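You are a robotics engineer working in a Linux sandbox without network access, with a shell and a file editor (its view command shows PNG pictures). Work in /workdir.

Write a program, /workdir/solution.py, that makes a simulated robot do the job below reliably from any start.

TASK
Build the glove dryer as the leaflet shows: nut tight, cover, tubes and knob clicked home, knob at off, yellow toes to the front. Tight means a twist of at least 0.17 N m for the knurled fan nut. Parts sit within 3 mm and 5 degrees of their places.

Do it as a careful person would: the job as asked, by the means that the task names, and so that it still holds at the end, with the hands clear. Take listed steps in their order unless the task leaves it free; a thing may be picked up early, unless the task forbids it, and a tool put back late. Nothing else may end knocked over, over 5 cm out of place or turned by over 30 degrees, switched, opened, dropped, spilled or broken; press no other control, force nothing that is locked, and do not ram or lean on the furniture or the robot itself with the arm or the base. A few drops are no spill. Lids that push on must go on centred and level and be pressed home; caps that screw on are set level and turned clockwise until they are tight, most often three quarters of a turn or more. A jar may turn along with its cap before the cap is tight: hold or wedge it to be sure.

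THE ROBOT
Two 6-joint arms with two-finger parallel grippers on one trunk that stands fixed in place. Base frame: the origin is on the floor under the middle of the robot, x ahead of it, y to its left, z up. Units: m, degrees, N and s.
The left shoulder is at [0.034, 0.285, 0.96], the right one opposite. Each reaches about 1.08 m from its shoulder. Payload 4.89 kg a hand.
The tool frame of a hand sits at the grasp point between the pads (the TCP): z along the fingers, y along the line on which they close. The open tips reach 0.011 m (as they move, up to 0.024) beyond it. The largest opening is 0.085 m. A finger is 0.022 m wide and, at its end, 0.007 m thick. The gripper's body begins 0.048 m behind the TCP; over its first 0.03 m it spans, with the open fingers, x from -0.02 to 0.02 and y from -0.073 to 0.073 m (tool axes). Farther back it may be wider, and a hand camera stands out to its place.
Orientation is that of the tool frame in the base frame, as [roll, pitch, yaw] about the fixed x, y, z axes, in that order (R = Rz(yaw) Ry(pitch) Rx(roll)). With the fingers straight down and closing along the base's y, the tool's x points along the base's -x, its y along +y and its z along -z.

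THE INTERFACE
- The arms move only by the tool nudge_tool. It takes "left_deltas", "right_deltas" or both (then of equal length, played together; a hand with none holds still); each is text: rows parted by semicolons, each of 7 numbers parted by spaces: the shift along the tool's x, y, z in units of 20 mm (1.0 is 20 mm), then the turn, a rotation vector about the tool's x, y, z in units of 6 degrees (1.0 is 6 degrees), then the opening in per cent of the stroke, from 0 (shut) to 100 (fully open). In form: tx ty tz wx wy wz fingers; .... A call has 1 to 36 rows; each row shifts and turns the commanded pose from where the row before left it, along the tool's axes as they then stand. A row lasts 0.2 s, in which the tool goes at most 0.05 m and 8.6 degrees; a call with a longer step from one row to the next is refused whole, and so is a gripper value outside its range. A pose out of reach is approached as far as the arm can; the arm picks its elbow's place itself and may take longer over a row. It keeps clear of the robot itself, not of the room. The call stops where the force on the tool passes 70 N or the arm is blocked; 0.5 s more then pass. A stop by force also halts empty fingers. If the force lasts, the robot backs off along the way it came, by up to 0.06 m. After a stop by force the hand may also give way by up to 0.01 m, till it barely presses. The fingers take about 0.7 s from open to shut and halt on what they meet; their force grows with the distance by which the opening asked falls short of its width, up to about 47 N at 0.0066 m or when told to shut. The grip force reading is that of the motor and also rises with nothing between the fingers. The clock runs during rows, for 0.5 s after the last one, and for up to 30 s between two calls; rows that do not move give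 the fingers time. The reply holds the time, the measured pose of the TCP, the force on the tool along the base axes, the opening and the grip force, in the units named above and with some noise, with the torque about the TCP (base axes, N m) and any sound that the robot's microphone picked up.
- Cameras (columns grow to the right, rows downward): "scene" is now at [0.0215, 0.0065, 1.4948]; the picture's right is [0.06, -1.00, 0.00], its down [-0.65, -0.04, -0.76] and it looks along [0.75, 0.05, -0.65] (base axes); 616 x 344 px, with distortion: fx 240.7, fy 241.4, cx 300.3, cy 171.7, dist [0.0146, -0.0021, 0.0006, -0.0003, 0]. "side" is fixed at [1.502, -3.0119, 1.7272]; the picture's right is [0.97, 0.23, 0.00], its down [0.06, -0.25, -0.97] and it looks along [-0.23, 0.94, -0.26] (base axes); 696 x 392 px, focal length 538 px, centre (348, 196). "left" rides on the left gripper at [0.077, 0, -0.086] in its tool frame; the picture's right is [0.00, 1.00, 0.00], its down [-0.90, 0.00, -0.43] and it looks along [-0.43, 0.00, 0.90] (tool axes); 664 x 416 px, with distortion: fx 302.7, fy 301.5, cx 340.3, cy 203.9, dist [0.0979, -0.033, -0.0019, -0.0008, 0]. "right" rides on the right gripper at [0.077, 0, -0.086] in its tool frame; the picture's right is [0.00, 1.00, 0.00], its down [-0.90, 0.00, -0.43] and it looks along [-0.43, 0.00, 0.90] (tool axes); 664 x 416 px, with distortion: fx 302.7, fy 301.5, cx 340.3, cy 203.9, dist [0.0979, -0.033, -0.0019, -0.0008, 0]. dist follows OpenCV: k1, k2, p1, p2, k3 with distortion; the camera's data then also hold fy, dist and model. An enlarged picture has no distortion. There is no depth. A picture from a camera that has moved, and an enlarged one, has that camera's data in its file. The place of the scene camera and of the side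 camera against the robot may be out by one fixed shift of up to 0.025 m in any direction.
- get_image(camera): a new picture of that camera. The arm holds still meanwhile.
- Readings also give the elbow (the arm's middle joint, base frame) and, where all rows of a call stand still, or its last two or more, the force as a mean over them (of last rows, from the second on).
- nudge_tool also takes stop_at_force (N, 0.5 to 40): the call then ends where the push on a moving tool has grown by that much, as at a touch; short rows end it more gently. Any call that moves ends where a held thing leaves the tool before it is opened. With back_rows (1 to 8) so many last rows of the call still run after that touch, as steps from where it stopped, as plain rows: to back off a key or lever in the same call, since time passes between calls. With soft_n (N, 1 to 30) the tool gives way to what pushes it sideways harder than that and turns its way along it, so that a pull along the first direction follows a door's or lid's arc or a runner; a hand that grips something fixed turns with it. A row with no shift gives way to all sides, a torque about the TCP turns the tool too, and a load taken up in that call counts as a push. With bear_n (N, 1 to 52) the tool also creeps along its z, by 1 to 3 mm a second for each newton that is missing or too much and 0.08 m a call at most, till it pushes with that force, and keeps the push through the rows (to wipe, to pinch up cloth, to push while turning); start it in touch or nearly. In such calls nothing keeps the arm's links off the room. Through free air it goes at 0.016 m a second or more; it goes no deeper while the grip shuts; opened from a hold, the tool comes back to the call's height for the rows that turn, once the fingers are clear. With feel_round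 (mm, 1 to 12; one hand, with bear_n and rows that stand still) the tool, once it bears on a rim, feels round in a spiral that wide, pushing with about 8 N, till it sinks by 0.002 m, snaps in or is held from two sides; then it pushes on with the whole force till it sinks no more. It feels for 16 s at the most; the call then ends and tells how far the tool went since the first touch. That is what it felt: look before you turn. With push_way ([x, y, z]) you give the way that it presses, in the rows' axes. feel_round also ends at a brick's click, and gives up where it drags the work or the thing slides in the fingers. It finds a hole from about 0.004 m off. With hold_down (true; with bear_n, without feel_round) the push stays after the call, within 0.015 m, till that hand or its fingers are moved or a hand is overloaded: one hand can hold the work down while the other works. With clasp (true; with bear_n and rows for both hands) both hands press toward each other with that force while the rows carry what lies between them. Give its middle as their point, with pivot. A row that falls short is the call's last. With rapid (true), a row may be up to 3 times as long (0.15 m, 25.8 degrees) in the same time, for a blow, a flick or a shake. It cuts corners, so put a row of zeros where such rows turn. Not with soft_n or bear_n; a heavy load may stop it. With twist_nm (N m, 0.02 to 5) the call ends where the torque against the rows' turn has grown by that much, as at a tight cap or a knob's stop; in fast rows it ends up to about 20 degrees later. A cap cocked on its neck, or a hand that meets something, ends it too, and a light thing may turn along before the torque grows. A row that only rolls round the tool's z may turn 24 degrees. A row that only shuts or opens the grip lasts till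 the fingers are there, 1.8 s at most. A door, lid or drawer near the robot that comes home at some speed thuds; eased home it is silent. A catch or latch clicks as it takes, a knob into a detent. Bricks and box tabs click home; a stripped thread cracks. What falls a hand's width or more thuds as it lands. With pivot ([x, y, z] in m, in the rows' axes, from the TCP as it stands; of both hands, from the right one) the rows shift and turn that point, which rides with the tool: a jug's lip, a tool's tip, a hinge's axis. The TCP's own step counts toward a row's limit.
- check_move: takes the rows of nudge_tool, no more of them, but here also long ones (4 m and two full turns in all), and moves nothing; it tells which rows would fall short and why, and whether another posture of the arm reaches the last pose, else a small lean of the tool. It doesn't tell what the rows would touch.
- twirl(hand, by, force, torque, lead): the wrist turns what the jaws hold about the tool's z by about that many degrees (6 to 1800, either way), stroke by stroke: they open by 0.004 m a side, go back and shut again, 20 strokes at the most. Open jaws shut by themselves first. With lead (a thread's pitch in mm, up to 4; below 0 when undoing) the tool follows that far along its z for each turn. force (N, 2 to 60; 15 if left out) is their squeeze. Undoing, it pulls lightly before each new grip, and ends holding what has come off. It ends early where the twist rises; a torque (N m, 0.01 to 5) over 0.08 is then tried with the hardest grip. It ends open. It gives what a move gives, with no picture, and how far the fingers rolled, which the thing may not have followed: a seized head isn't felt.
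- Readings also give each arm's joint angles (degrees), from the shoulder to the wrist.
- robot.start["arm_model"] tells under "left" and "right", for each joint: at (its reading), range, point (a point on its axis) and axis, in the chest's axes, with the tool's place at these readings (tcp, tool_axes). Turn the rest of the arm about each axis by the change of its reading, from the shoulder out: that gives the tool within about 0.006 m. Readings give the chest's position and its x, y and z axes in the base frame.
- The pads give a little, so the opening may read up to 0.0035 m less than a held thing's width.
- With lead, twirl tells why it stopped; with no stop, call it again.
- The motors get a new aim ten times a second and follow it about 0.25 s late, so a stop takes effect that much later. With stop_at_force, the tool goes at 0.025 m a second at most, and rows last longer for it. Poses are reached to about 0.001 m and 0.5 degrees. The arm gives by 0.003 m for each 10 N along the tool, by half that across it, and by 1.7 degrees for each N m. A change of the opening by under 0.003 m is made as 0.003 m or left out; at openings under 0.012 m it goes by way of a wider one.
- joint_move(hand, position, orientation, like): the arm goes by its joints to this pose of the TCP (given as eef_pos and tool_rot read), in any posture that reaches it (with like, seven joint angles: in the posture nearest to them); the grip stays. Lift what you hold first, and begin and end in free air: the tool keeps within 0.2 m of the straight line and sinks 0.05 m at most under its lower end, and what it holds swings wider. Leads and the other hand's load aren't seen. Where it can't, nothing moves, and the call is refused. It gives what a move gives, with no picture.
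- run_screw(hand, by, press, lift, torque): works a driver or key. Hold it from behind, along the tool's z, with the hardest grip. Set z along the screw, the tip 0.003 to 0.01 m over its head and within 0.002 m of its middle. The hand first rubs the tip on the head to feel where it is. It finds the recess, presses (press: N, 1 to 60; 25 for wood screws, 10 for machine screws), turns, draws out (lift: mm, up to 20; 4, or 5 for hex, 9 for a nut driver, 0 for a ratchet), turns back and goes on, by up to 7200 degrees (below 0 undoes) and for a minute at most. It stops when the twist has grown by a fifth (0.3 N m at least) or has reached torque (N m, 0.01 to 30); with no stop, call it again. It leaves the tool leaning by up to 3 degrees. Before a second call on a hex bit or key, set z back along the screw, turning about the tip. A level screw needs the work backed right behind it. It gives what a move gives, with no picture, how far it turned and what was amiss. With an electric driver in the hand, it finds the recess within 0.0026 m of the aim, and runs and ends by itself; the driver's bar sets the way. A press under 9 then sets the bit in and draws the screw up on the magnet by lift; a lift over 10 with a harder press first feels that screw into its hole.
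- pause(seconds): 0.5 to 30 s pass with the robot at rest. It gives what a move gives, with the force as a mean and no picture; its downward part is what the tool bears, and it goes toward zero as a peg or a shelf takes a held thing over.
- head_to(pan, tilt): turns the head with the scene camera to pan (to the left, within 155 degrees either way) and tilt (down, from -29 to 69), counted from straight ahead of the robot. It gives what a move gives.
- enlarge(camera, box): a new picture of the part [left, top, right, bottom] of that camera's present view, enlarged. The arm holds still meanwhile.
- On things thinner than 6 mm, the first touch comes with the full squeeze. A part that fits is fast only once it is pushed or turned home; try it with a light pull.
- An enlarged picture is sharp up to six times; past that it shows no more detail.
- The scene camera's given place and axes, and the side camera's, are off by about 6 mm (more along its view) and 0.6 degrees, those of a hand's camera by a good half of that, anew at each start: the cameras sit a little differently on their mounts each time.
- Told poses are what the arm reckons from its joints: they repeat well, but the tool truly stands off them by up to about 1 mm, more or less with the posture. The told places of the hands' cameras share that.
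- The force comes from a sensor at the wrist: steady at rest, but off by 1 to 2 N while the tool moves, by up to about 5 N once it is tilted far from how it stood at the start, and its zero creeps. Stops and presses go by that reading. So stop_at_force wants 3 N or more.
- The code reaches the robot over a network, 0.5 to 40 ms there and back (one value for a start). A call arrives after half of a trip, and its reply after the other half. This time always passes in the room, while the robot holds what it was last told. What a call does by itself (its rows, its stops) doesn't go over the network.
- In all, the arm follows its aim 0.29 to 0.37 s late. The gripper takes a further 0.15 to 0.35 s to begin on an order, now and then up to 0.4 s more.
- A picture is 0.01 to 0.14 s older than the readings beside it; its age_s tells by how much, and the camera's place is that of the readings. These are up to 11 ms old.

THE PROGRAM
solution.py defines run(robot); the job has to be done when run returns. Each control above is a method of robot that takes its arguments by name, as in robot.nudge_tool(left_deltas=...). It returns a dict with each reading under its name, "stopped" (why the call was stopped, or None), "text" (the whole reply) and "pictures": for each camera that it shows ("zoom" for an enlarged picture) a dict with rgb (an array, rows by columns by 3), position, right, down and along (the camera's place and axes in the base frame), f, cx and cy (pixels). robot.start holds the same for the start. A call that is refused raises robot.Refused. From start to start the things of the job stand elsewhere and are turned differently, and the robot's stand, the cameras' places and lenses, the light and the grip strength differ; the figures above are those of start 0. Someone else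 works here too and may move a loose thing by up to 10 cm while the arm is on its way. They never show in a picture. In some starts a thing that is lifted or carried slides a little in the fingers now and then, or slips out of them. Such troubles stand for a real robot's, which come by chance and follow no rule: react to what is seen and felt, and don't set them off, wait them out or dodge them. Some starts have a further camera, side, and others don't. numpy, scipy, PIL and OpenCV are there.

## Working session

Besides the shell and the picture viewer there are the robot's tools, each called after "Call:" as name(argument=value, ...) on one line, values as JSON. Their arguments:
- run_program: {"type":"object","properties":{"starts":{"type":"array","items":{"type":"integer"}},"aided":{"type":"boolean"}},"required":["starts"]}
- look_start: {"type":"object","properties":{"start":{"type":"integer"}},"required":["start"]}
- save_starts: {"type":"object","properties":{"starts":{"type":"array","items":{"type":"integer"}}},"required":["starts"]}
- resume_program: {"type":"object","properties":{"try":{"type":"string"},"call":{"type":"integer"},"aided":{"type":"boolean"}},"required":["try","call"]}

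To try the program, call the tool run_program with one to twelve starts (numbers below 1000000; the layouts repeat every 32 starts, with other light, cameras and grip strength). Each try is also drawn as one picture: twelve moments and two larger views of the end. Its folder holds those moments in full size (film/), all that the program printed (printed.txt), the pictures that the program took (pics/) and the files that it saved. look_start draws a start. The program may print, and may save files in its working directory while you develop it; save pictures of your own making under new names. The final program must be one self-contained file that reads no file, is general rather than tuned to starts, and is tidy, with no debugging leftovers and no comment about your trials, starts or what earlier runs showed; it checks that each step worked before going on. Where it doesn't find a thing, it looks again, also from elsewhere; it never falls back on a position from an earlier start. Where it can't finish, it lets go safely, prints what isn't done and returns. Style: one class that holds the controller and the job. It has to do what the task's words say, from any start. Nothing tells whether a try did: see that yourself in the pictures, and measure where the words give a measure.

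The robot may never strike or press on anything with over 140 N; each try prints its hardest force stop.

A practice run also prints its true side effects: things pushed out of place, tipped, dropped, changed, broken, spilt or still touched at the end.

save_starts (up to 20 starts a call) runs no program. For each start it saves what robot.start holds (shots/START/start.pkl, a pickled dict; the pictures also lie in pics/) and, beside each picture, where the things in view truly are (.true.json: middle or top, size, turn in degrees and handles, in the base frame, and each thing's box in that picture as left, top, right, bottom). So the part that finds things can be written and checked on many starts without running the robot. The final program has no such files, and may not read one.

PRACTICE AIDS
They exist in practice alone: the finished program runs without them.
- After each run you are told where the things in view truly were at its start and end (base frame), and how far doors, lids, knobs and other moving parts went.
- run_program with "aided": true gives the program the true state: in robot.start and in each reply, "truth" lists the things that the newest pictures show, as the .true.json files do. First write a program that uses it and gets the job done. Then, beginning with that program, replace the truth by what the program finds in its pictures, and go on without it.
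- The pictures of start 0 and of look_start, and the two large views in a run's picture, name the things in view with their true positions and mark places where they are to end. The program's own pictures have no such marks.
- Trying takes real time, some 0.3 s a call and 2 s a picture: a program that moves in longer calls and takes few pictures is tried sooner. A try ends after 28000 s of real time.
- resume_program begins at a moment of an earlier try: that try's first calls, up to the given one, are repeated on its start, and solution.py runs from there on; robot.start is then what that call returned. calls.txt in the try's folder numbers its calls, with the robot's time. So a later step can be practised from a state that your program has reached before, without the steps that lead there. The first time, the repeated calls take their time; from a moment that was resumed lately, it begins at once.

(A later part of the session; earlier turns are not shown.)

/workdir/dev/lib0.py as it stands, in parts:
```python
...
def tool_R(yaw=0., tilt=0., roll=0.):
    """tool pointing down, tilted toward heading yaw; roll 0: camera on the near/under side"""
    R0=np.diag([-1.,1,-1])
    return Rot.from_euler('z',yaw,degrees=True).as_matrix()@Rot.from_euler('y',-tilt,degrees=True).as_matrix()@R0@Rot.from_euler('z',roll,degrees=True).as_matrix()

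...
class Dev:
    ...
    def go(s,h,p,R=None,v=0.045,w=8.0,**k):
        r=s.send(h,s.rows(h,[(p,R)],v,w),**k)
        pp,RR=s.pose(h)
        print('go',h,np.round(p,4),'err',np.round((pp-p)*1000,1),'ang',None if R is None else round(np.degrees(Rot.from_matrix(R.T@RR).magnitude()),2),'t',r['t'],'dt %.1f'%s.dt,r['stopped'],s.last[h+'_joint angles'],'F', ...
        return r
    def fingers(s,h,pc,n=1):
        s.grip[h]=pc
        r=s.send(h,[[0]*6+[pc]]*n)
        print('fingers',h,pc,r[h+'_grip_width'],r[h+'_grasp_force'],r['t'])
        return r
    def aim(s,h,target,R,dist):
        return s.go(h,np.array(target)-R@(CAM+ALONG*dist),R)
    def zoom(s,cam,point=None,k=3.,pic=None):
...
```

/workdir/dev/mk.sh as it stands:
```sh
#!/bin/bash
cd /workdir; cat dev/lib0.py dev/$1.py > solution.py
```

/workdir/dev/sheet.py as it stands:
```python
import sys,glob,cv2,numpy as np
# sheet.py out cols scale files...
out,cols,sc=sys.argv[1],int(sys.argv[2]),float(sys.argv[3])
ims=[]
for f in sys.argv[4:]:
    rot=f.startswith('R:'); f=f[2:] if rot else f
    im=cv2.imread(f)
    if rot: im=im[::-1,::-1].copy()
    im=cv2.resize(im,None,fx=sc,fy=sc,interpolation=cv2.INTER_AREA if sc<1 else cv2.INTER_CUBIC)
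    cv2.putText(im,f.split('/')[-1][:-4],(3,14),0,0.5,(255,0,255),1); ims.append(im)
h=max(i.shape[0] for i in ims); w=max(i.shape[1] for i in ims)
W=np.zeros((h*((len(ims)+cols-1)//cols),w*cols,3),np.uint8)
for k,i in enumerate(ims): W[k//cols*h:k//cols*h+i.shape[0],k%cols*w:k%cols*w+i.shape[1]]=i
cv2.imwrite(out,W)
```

View /tmp/a.png

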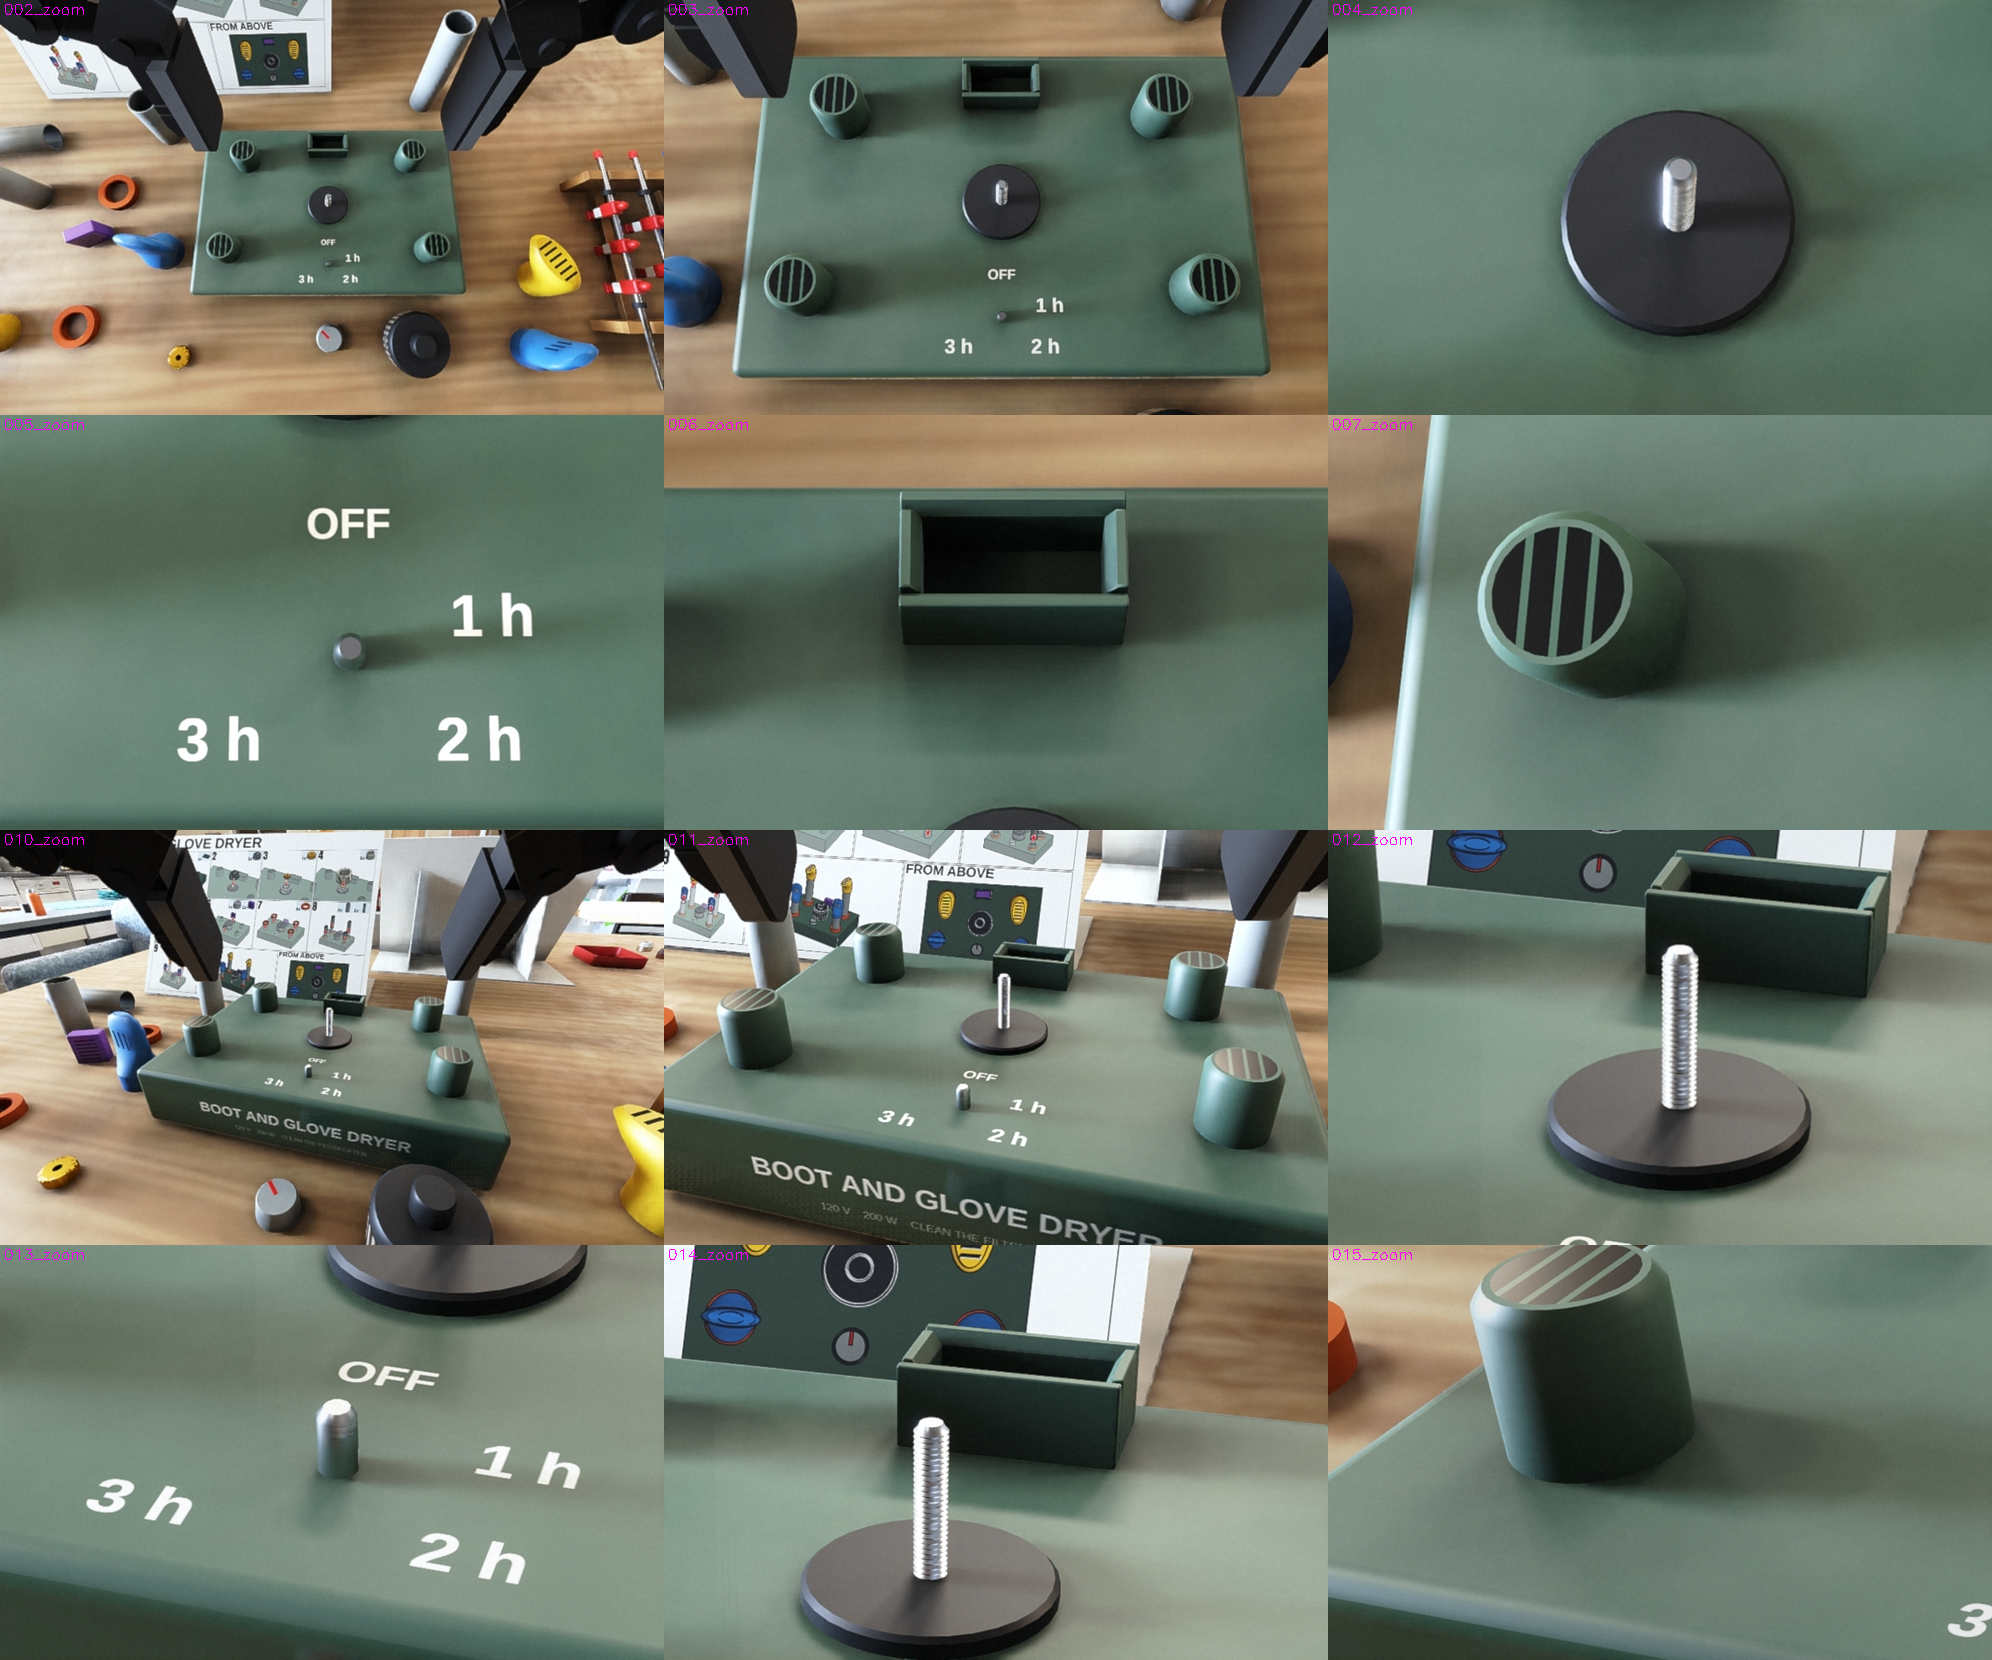

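View /tmp/b.png

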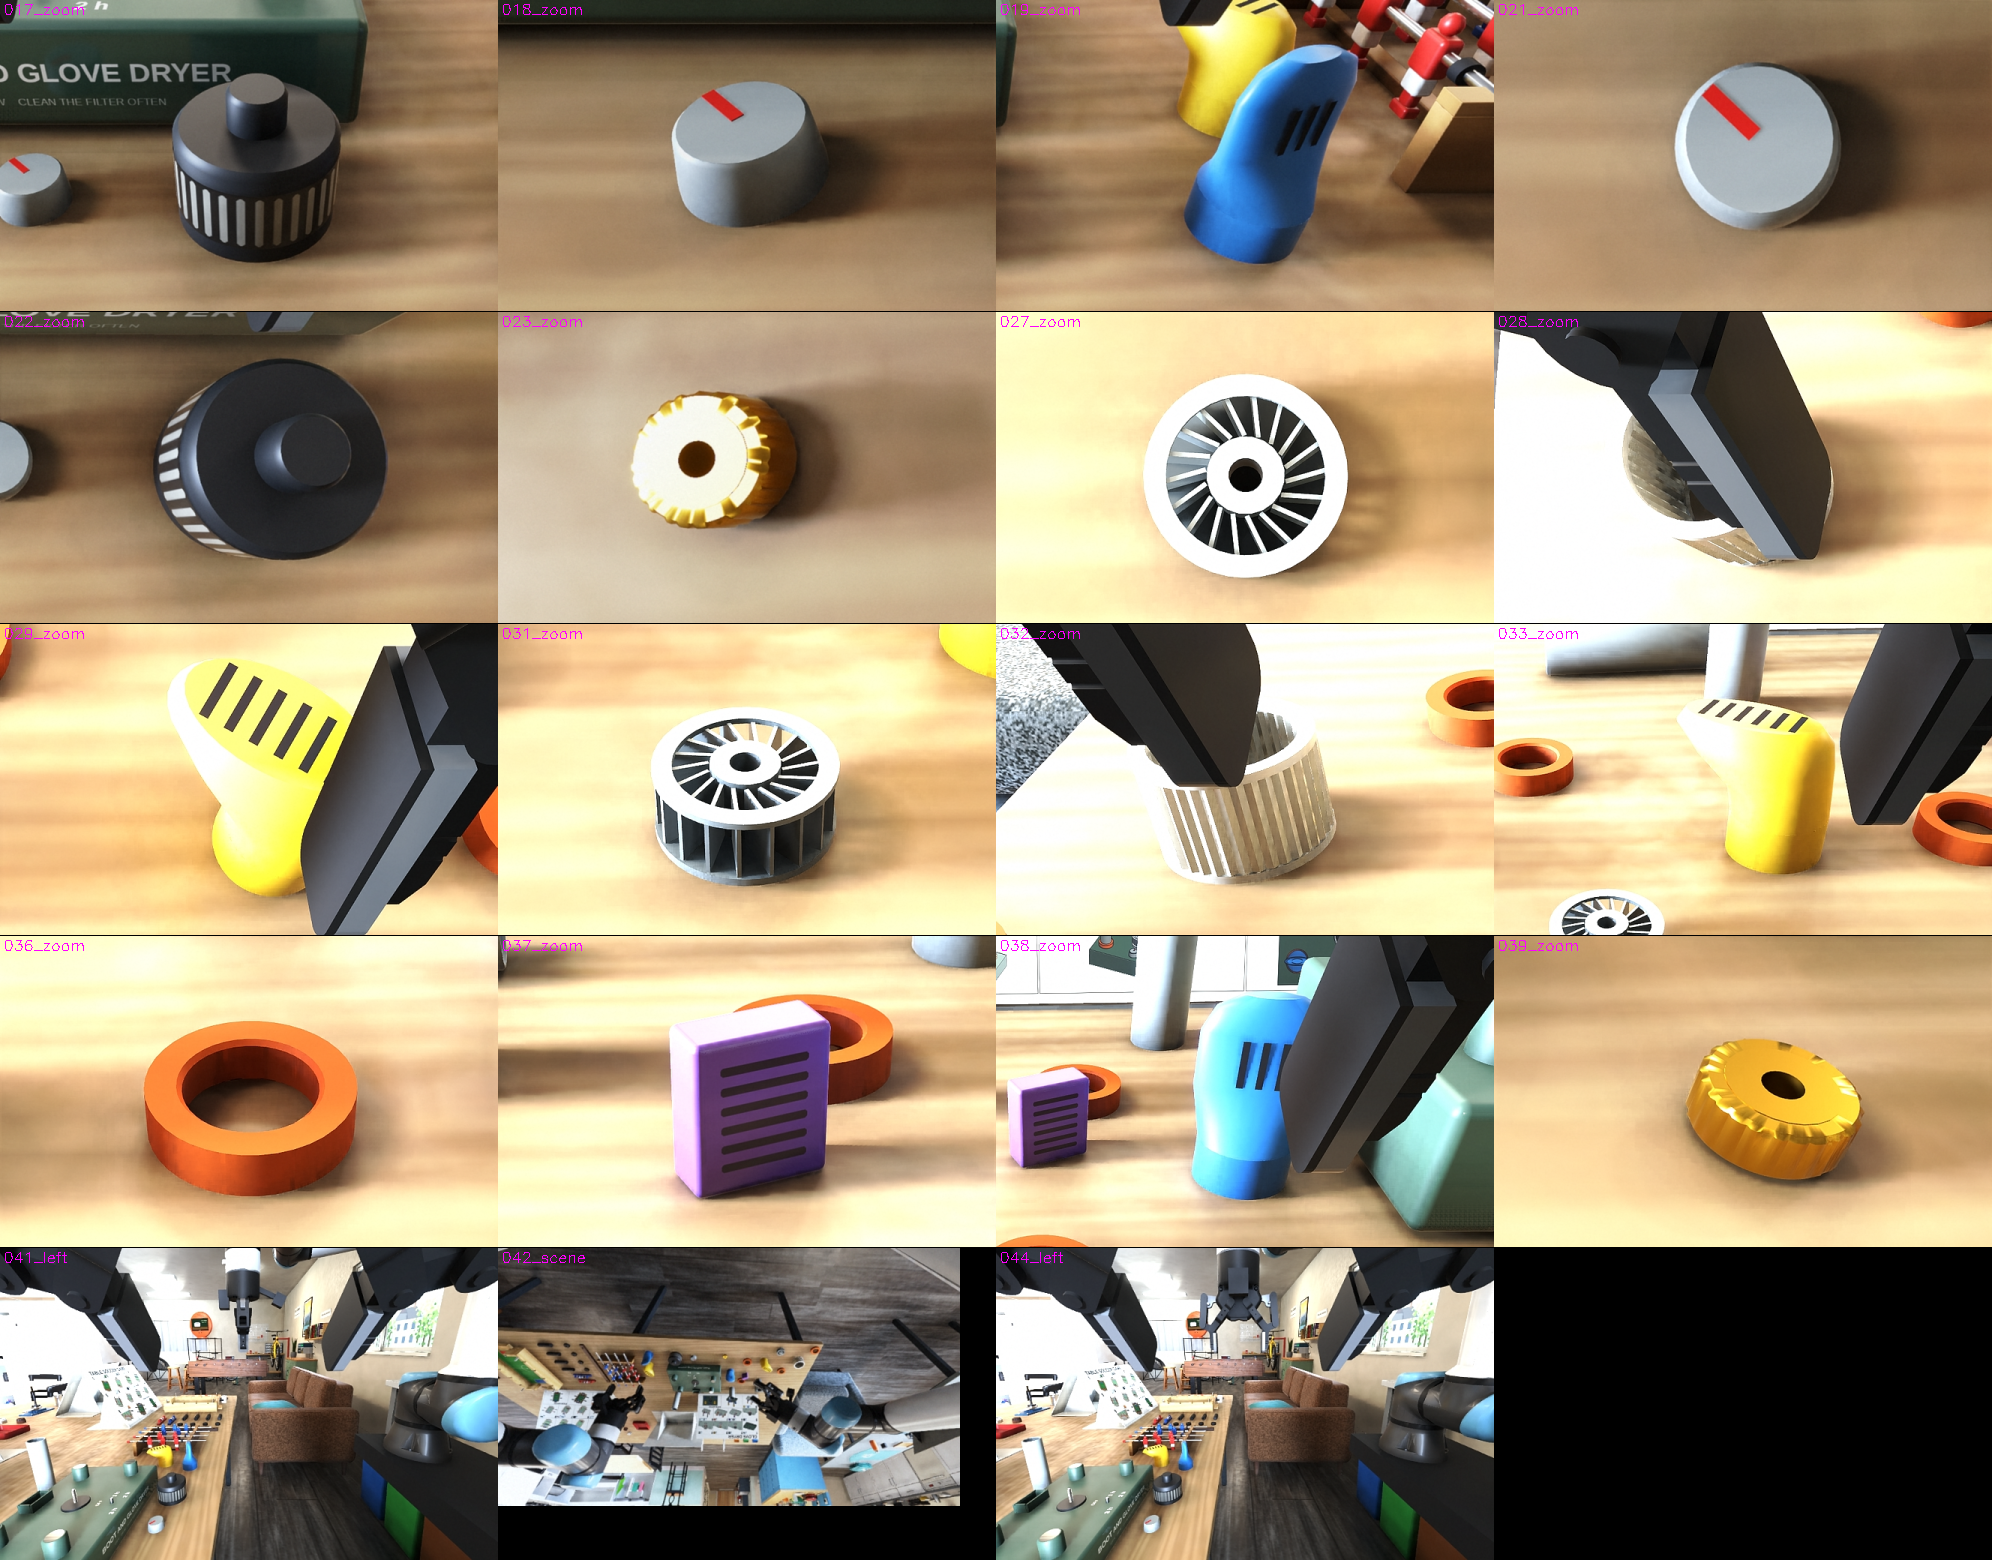

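```bash
cd /workdir && cat > dev/e3.py <<'E'
def tip(w): return 0.011+np.sqrt(0.0575**2-(w/2-0.0055)**2)-0.044
def run(robot):
    d=Dev(robot)
    S=np.array([0.55,0.0,1.05])
    def show(h,p,yaw,w,zt,k,under=True):
        o='right' if h=='left' else 'left'; sg=1 if h=='left' else -1
        R=tool_R(yaw); z=0.74+zt+tip(w)
        d.grip[h]=min(100,(w+0.025)/0.085*100)
        d.go(h,[p[0],p[1],0.95],R); d.go(h,[p[0],p[1],z],R,v=0.025)
        d.fingers(h,0); d.go(h,[p[0],p[1],0.95],R)
        c=S-[0,0,z-0.74-0.02]
        d.go(h,S,tool_R(0)); d.zoom(o,c,k)
        d.go(h,S,tool_R(90*sg)); d.zoom(o,c,k)
        if under:
            R2=tool_R(-90*sg,70,0)
            d.go(h,S,R2); d.zoom(o,S+R2[:,2]*(z-0.74),k)
        d.go(h,[p[0],p[1],0.95],R); d.go(h,[p[0],p[1],z+0.0005],R,v=0.025)
        d.fingers(h,min(100,(w+0.025)/0.085*100)); d.go(h,[p[0],p[1],0.95],R)
    d.go('left',[0.55,0.3,1.1])
    d.aim('right',S-[0,0,0.02],tool_R(90,64.5),0.30)
    d.grip['left']=100
    d.go('left',S-[0,0,0.08],tool_R(0)); d.zoom('right',S,1.5)
    d.go('left',S-[0,0,0.08],tool_R(90)); d.zoom('right',S,1.5)
    show('left',(0.661,0.283),0,0.04,0.004,4)
    show('left',(0.728,0.401),0,0.058,0.02,3)
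    show('left',(0.713,-0.015),0,0.024,0.003,5)
    show('left',(0.748,0.113),0,0.048,0.003,4)
    a=np.radians(150); 
    show('left',(0.748-0.015*np.sin(a),0.219+0.015*np.cos(a)),60,0.04,0.04,3)
    show('left',(0.837,0.019),79,0.016,0.06,3)
    d.go('left',[0.55,0.3,1.1],tool_R(0)); d.go('right',[0.55,-0.3,1.1],tool_R(0))
    d.aim('left',S-[0,0,0.02],tool_R(-90,64.5),0.30)
    show('right',(0.733,-0.19),0,0.028,0.004,5)
    show('right',(0.73,-0.287),0,0.022,0.048,3)
E
dev/mk.sh e3
```

```text
(no output)
```

Call:
run_program(starts=[0], aided=true)

```text
start 0: the program ran to its end; ended at 239 s after 121 calls; force stops 0; side effects: none; picture: runs/007_start0/film.png
truly, at the start (base frame, m): glove dryer base middle [0.881, -0.188, 0.787], turned -90.0 degrees; fan middle [0.661, 0.283, 0.749], turned -28.0 degrees; air filter middle [0.728, 0.401, 0.759], turned 95.0 degrees; scent cartridge middle [0.857, 0.11, 0.76], turned -65.0 degrees; seal collar middle [0.646, 0.467, 0.746], turned -117.0 degrees; boot nozzle middle [0.748, 0.219, 0.77], turned 150.0 degrees; seal collar middle [0.918, 0.093, 0.746], turned 14.0 degrees; boot nozzle middle [0.814, -0.444, 0.77], turned 122.0 degrees; seal collar middle [0.748, 0.113, 0.746], turned 139.0 degrees; glove nozzle middle [0.837, 0.019, 0.781], turned 79.0 degrees; seal collar middle [0.815, 0.326, 0.746], turned -125.0 degrees; glove nozzle middle [0.72, -0.428, 0.781], turned -69.0 degrees; knurled fan nut middle [0.713, -0.015, 0.745], turned 147.0 degrees; fan cover middle [0.73, -0.287, 0.77], turned -179.0 degrees; timer knob middle [0.733, -0.19, 0.748], turned -44.0 degrees; long air tube middle [0.988, 0.259, 0.758], turned -174.0 degrees
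truly, at the end (base frame, m): glove dryer base middle [0.881, -0.188, 0.787], turned -90.0 degrees; fan middle [0.662, 0.284, 0.749], turned -29.0 degrees; air filter middle [0.728, 0.402, 0.759], turned 96.0 degrees; scent cartridge middle [0.857, 0.11, 0.76], turned -65.0 degrees; seal collar middle [0.646, 0.467, 0.746], turned -117.0 degrees; boot nozzle middle [0.745, 0.219, 0.77], turned 144.0 degrees; seal collar middle [0.918, 0.093, 0.746], turned 14.0 degrees; boot nozzle middle [0.814, -0.444, 0.77], turned 122.0 degrees; seal collar middle [0.747, 0.114, 0.746], turned 136.0 degrees; glove nozzle middle [0.944, -0.006, 0.756], turned 74.0 degrees; seal collar middle [0.815, 0.326, 0.746], turned -125.0 degrees; glove nozzle middle [0.72, -0.428, 0.781], turned -69.0 degrees; knurled fan nut middle [0.714, -0.015, 0.745], turned 144.0 degrees; fan cover middle [0.729, -0.285, 0.77], turned -175.0 degrees; timer knob middle [0.734, -0.188, 0.748], turned -44.0 degrees; long air tube middle [0.988, 0.259, 0.758], turned -174.0 degrees
 and cy of its own
go right [0.55 0.   1.05] err [-0.2  0.   0.6] ang 0.22 t 196.9 dt 3.3 None [28.7, 20.0, 0.0, 79.7, 99.7, 90.1, 118.5] F [-0.5, -0.3, -0.9] []
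zoom left dt 1.0 4.99 times; it has an f, cx and cy of its own
go right [0.55 0.   1.05] err [ 0.4  0.2 -0.4] ang 0.3 t 203.1 dt 6.7 None [6.7, 17.2, 0.0, 115.4, 150.9, 21.0, -70.8] F [0.5, 0.8, -1.3] []
zoom left dt 1.3 4.93 times; it has an f, cx and cy of its own
go right [ 0.733 -0.19   0.95 ] err [-0.9  0.4 -1.3] ang 0.3 t 206.8 dt 3.9 None [8.0, 32.4, 0.0, 76.7, 108.9, 89.9, 7.8] F [-0.2, -0.2, -0.7] []
go right [ 0.733  -0.19    0.7684] err [1.  0.4 0.4] ang 0.36 t 209.0 dt 2.6 None [8.1, 44.6, 0.0, 85.4, 130.2, 90.1, 8.3] F [-0.4, -0.6, -0.1] []
fingers right 62.35294117647059 0.0533 0.0 211.2
go right [ 0.733 -0.19   0.95 ] err [-0.1  0.1  0. ] ang 0.2 t 212.9 dt 1.3 None [8.0, 32.4, 0.0, 76.5, 108.8, 90.0, 7.8] F [-0.4, -0.6, -0.4] []
go right [ 0.73  -0.287  0.95 ] err [-0.1 -1.1 -0.1] ang 0.22 t 214.2 dt 1.0 None [-0.2, 28.7, 0.0, 82.4, 111.1, 89.9, -0.5] F [-0.8, -0.5, 0.1] []
go right [ 0.73   -0.287   0.8122] err [0.1 0.2 0.7] ang 0.32 t 216.0 dt 1.6 None [-0.1, 37.9, 0.0, 90.0, 127.8, 90.0, 0.2] F [-0.7, -0.2, 0.1] []
fingers right 0 0.0241 47.0 218.4
go right [ 0.73  -0.287  0.95 ] err [ 0.5  0.1 -0.6] ang 0.42 t 219.8 dt 1.5 None [-0.1, 28.9, 0.0, 82.0, 110.6, 90.0, -0.3] F [-0.1, -0.8, -1.1] []
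go right [0.55 0.   1.05] err [ 0.9  0.9 -0.7] ang 0.2 t 222.1 dt 2.3 None [28.7, 20.1, 0.0, 79.8, 100.0, 90.0, 28.9] F [-0.3, -0.9, -0.9] []
zoom left dt 1.0 3.00 times; it has an f, cx and cy of its own
go right [0.55 0.   1.05] err [ 0.3 -0.1  0.4] ang 0.1 t 225.2 dt 3.1 None [28.6, 20.0, 0.0, 79.8, 99.7, 90.1, 118.6] F [-0.2, -0.6, -1.1] []
zoom left dt 0.9 3.00 times; it has an f, cx and cy of its own
go right [0.55 0.   1.05] err [-0.1 -0.2  0.6] ang 0.28 t 230.6 dt 5.7 None [6.7, 16.9, 0.0, 115.3, 149.8, 21.0, -71.5] F [0.1, 1.1, -1.8] []
zoom left dt 1.3 2.99 times; it has an f, cx and cy of its own
go right [ 0.73  -0.287  0.95 ] err [-1.3 -0.4 -0.1] ang 0.24 t 234.1 dt 3.8 None [-0.1, 28.5, 0.0, 82.7, 111.3, 90.2, -0.1] F [-0.1, -0.2, -0.9] []
go right [ 0.73   -0.287   0.8127] err [-0.4  0.5  0.1] ang 0.41 t 236.0 dt 2.2 None [0.0, 37.8, 0.0, 90.1, 127.9, 90.1, 0.4] F [-0.9, -0.4, 2.1] []
fingers right 55.29411764705882 0.0472 0.2 237.4
go right [ 0.73  -0.287  0.95 ] err [0.3 0.7 0. ] ang 0.14 t 238.9 dt 1.2 None [0.0, 28.8, 0.0, 82.2, 110.9, 90.1, -0.1] F [0.1, 0.0, -0.3] []
```

```bash
cd /workdir; D=$(ls -d runs/* | tail -1); grep -E "fingers|stop|block" $D/printed.txt | cut -c1-200; F=($(ls $D/pics/*.png | grep -v 000_)); echo ${#F[@]}; R(){ for f in "$@"; do echo R:$f; done; }; python3 dev/sheet.py /tmp/a.png 2 1.3 $(R ${F[@]:0:2}); python3 dev/sheet.py /tmp/b.png 3 0.6 $(R ${F[@]:2:24})
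```

```text
fingers left 0 0.041 46.5 18.1
fingers left 76.47058823529412 0.0648 0.1 37.7
fingers left 0 0.0576 46.8 45.1
fingers left 97.6470588235294 0.0835 0.0 65.1
fingers left 0 0.0241 46.9 73.8
fingers left 57.647058823529406 0.049 0.0 92.9
fingers left 0 0.0299 41.0 100.3
fingers left 85.88235294117648 0.0734 0.0 120.0
fingers left 0 0.0421 46.3 127.9
fingers left 76.47058823529412 0.0652 0.1 145.2
fingers left 0 0.0166 46.5 151.8
go left [0.837 0.019 0.95 ] err [-0.6  0.4  0.6] ang 0.32 t 153.1 dt 1.4 stopped in row 3 (left hand): the held thing left the tool; the commanded pose is now the measured one [18.5, 61.1, 0.0, 24.9, 
fingers left 48.23529411764706 0.041 0.1 172.8
fingers right 0 0.0302 46.9 190.0
fingers right 62.35294117647059 0.0533 0.0 211.2
fingers right 0 0.0241 47.0 218.4
fingers right 55.29411764705882 0.0472 0.2 237.4
26
```

View /tmp/a.png

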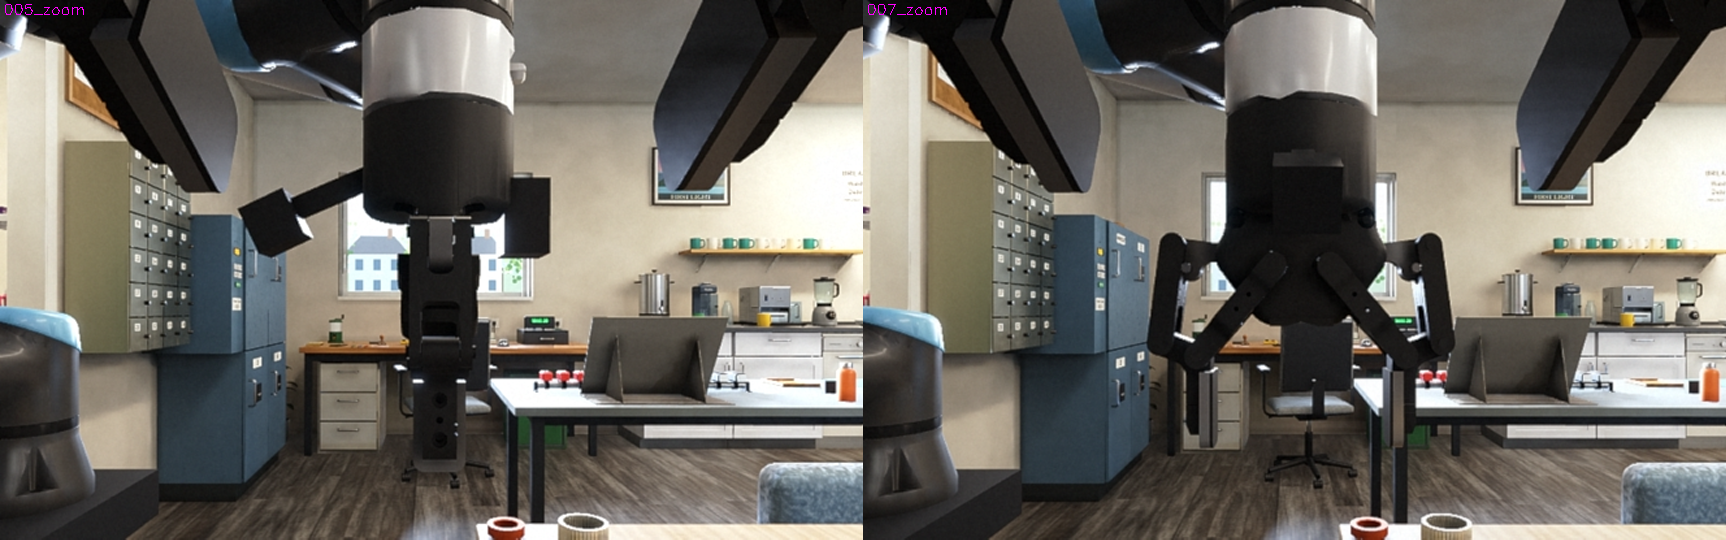

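View /tmp/b.png

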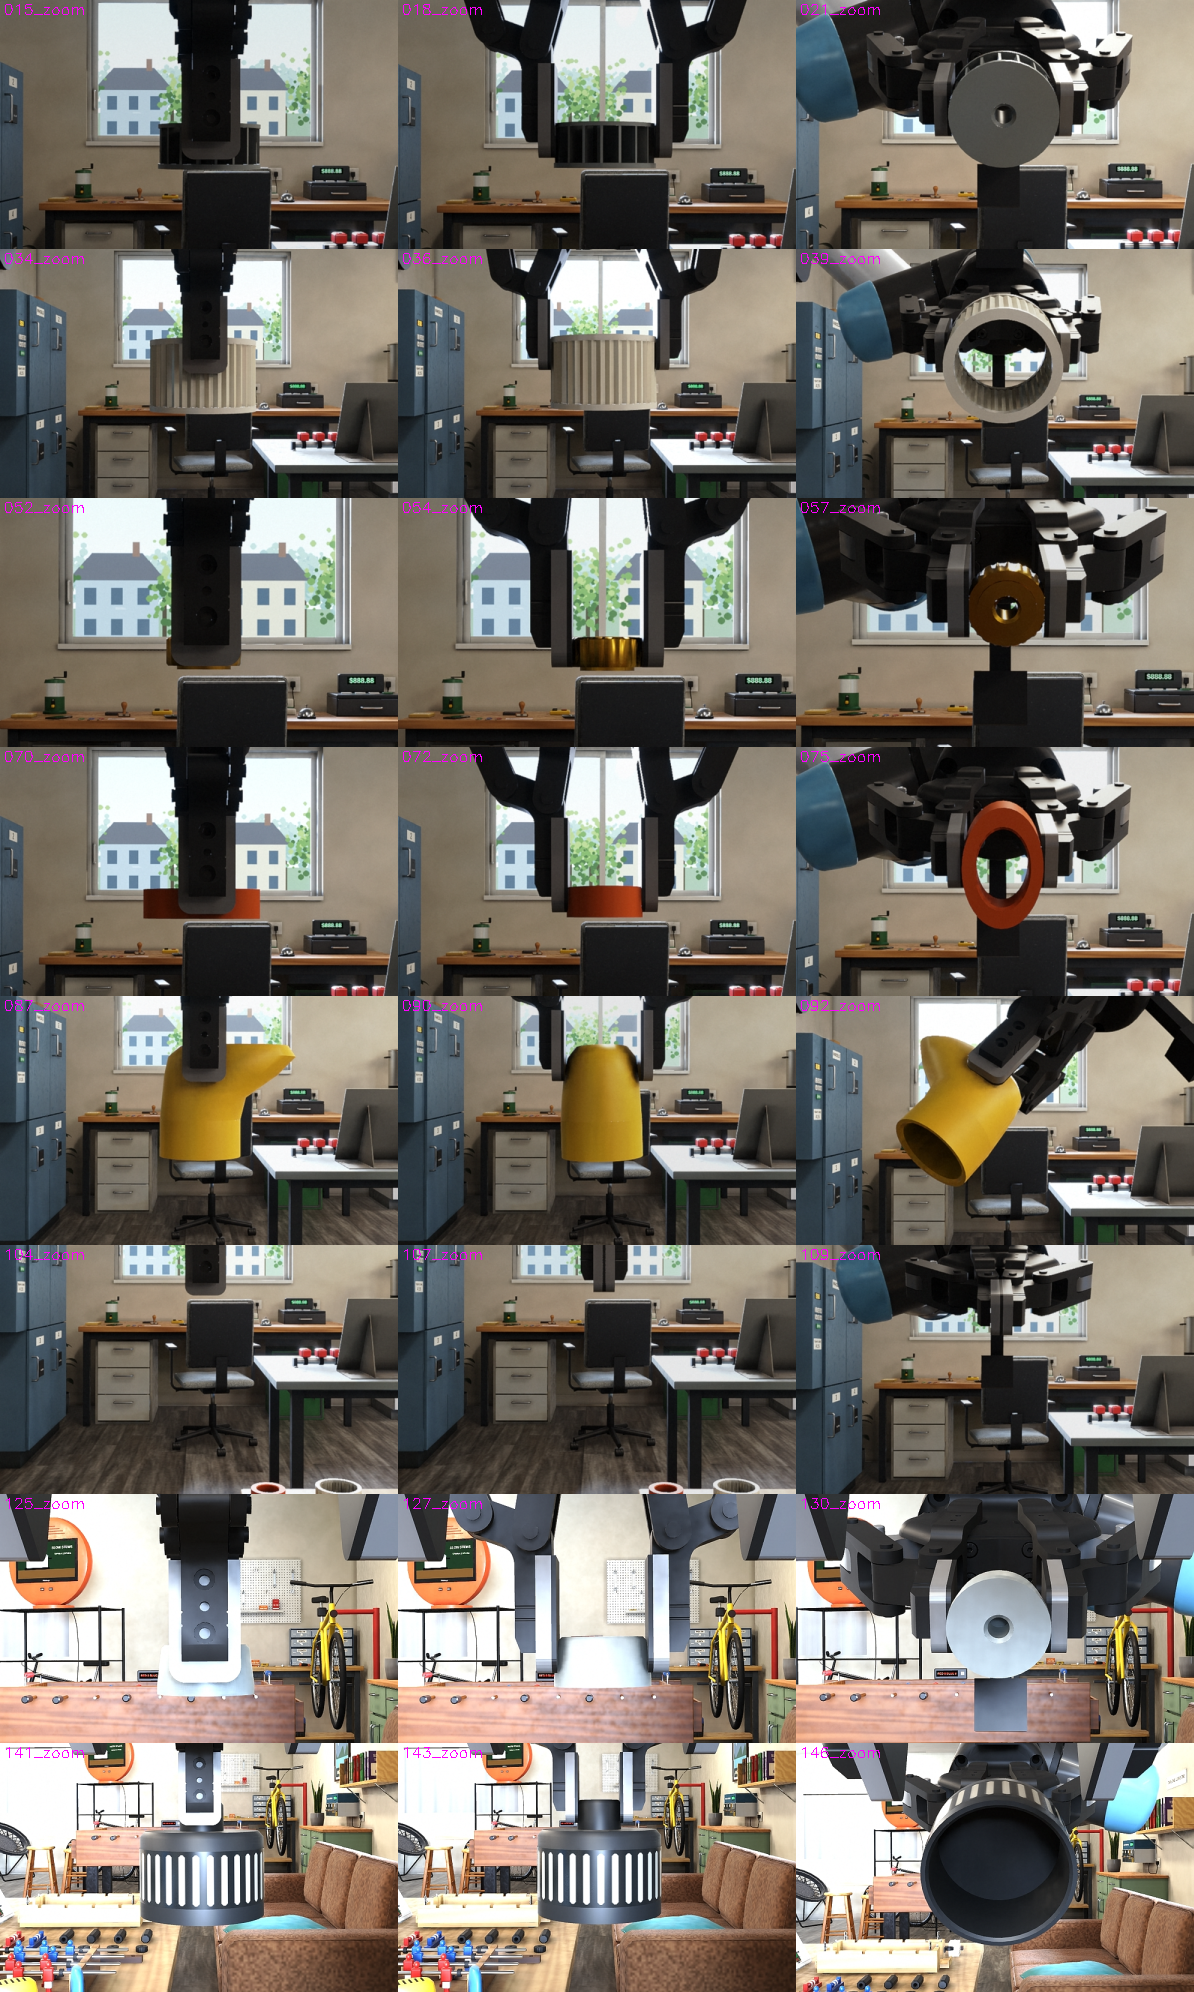

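```bash
cd /workdir
cat > dev/rect.py <<'E'
import json,cv2,numpy as np
def load(f):
    c=json.load(open(f[:-4]+'.json')); c={k:np.array(v) if isinstance(v,list) else v for k,v in c.items()}; c['rgb']=cv2.imread(f); return c
def rect(c,o,ex,ey,xr,yr,s=8,grid=10):
    X,Y=np.meshgrid(np.arange(xr[0],xr[1],1/s),np.arange(yr[1],yr[0],-1/s))
    P=np.array(o)+X[...,None]*np.array(ex)/1000+Y[...,None]*np.array(ey)/1000-c['position']
    z=P@c['along']; u=c['cx']+c['f']*(P@c['right'])/z-0.5; v=c['cy']+c['f']*(P@c['down'])/z-0.5
    im=cv2.remap(c['rgb'],u.astype('f4'),v.astype('f4'),cv2.INTER_CUBIC)
    ov=im.copy()
    for x in range(int(np.ceil(xr[0]/grid))*grid,xr[1],grid):
        k=int((x-xr[0])*s); cv2.line(ov,(k,0),(k,im.shape[0]),(255,0,255),1); cv2.putText(ov,str(x),(k+2,12),0,0.4,(0,255,255),1)
    for y in range(int(np.ceil(yr[0]/grid))*grid,yr[1],grid):
        k=int((yr[1]-y)*s); cv2.line(ov,(0,k),(im.shape[1],k),(255,0,255),1); cv2.putText(ov,str(y),(2,k-2),0,0.4,(0,255,255),1)
    return cv2.addWeighted(im,0.4,ov,0.6,0)
E
cat > /tmp/r.py <<'E'
import sys; sys.path.insert(0,'/workdir/dev')
from rect import *
D='/workdir/runs/007_start0/pics/'
def tip(w): return 0.011+np.sqrt(0.0575**2-(w/2-0.0055)**2)-0.044
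def side(n,w,zt,xr,yr,s):
    c=load(D+f'{n:03d}_zoom.png'); c['rgb']=(255*(c['rgb']/255.)**(0.6 if n<120 else 1)).astype('u1')
    return rect(c,[0.55,0,1.05-zt-tip(w)],[1,0,0],[0,0,1],xr,yr,s)
a=np.hstack([side(87,.04,.04,(-45,50),(-10,70),7),side(90,.04,.04,(-35,35),(-10,70),7),side(143,.022,.048,(-40,45),(-10,70),7)])
b=np.hstack([side(54,.024,.003,(-20,20),(-8,24),14),side(127,.028,.004,(-22,22),(-8,24),14),side(18,.04,.004,(-25,25),(-8,24),14)])
w=max(a.shape[1],b.shape[1]); pad=lambda i:np.pad(i,((0,0),(0,w-i.shape[1]),(0,0)))
cv2.imwrite('/tmp/a.png',np.vstack([pad(a),pad(b)]))
E
python3 /tmp/r.py
```

```text
(no output)
```

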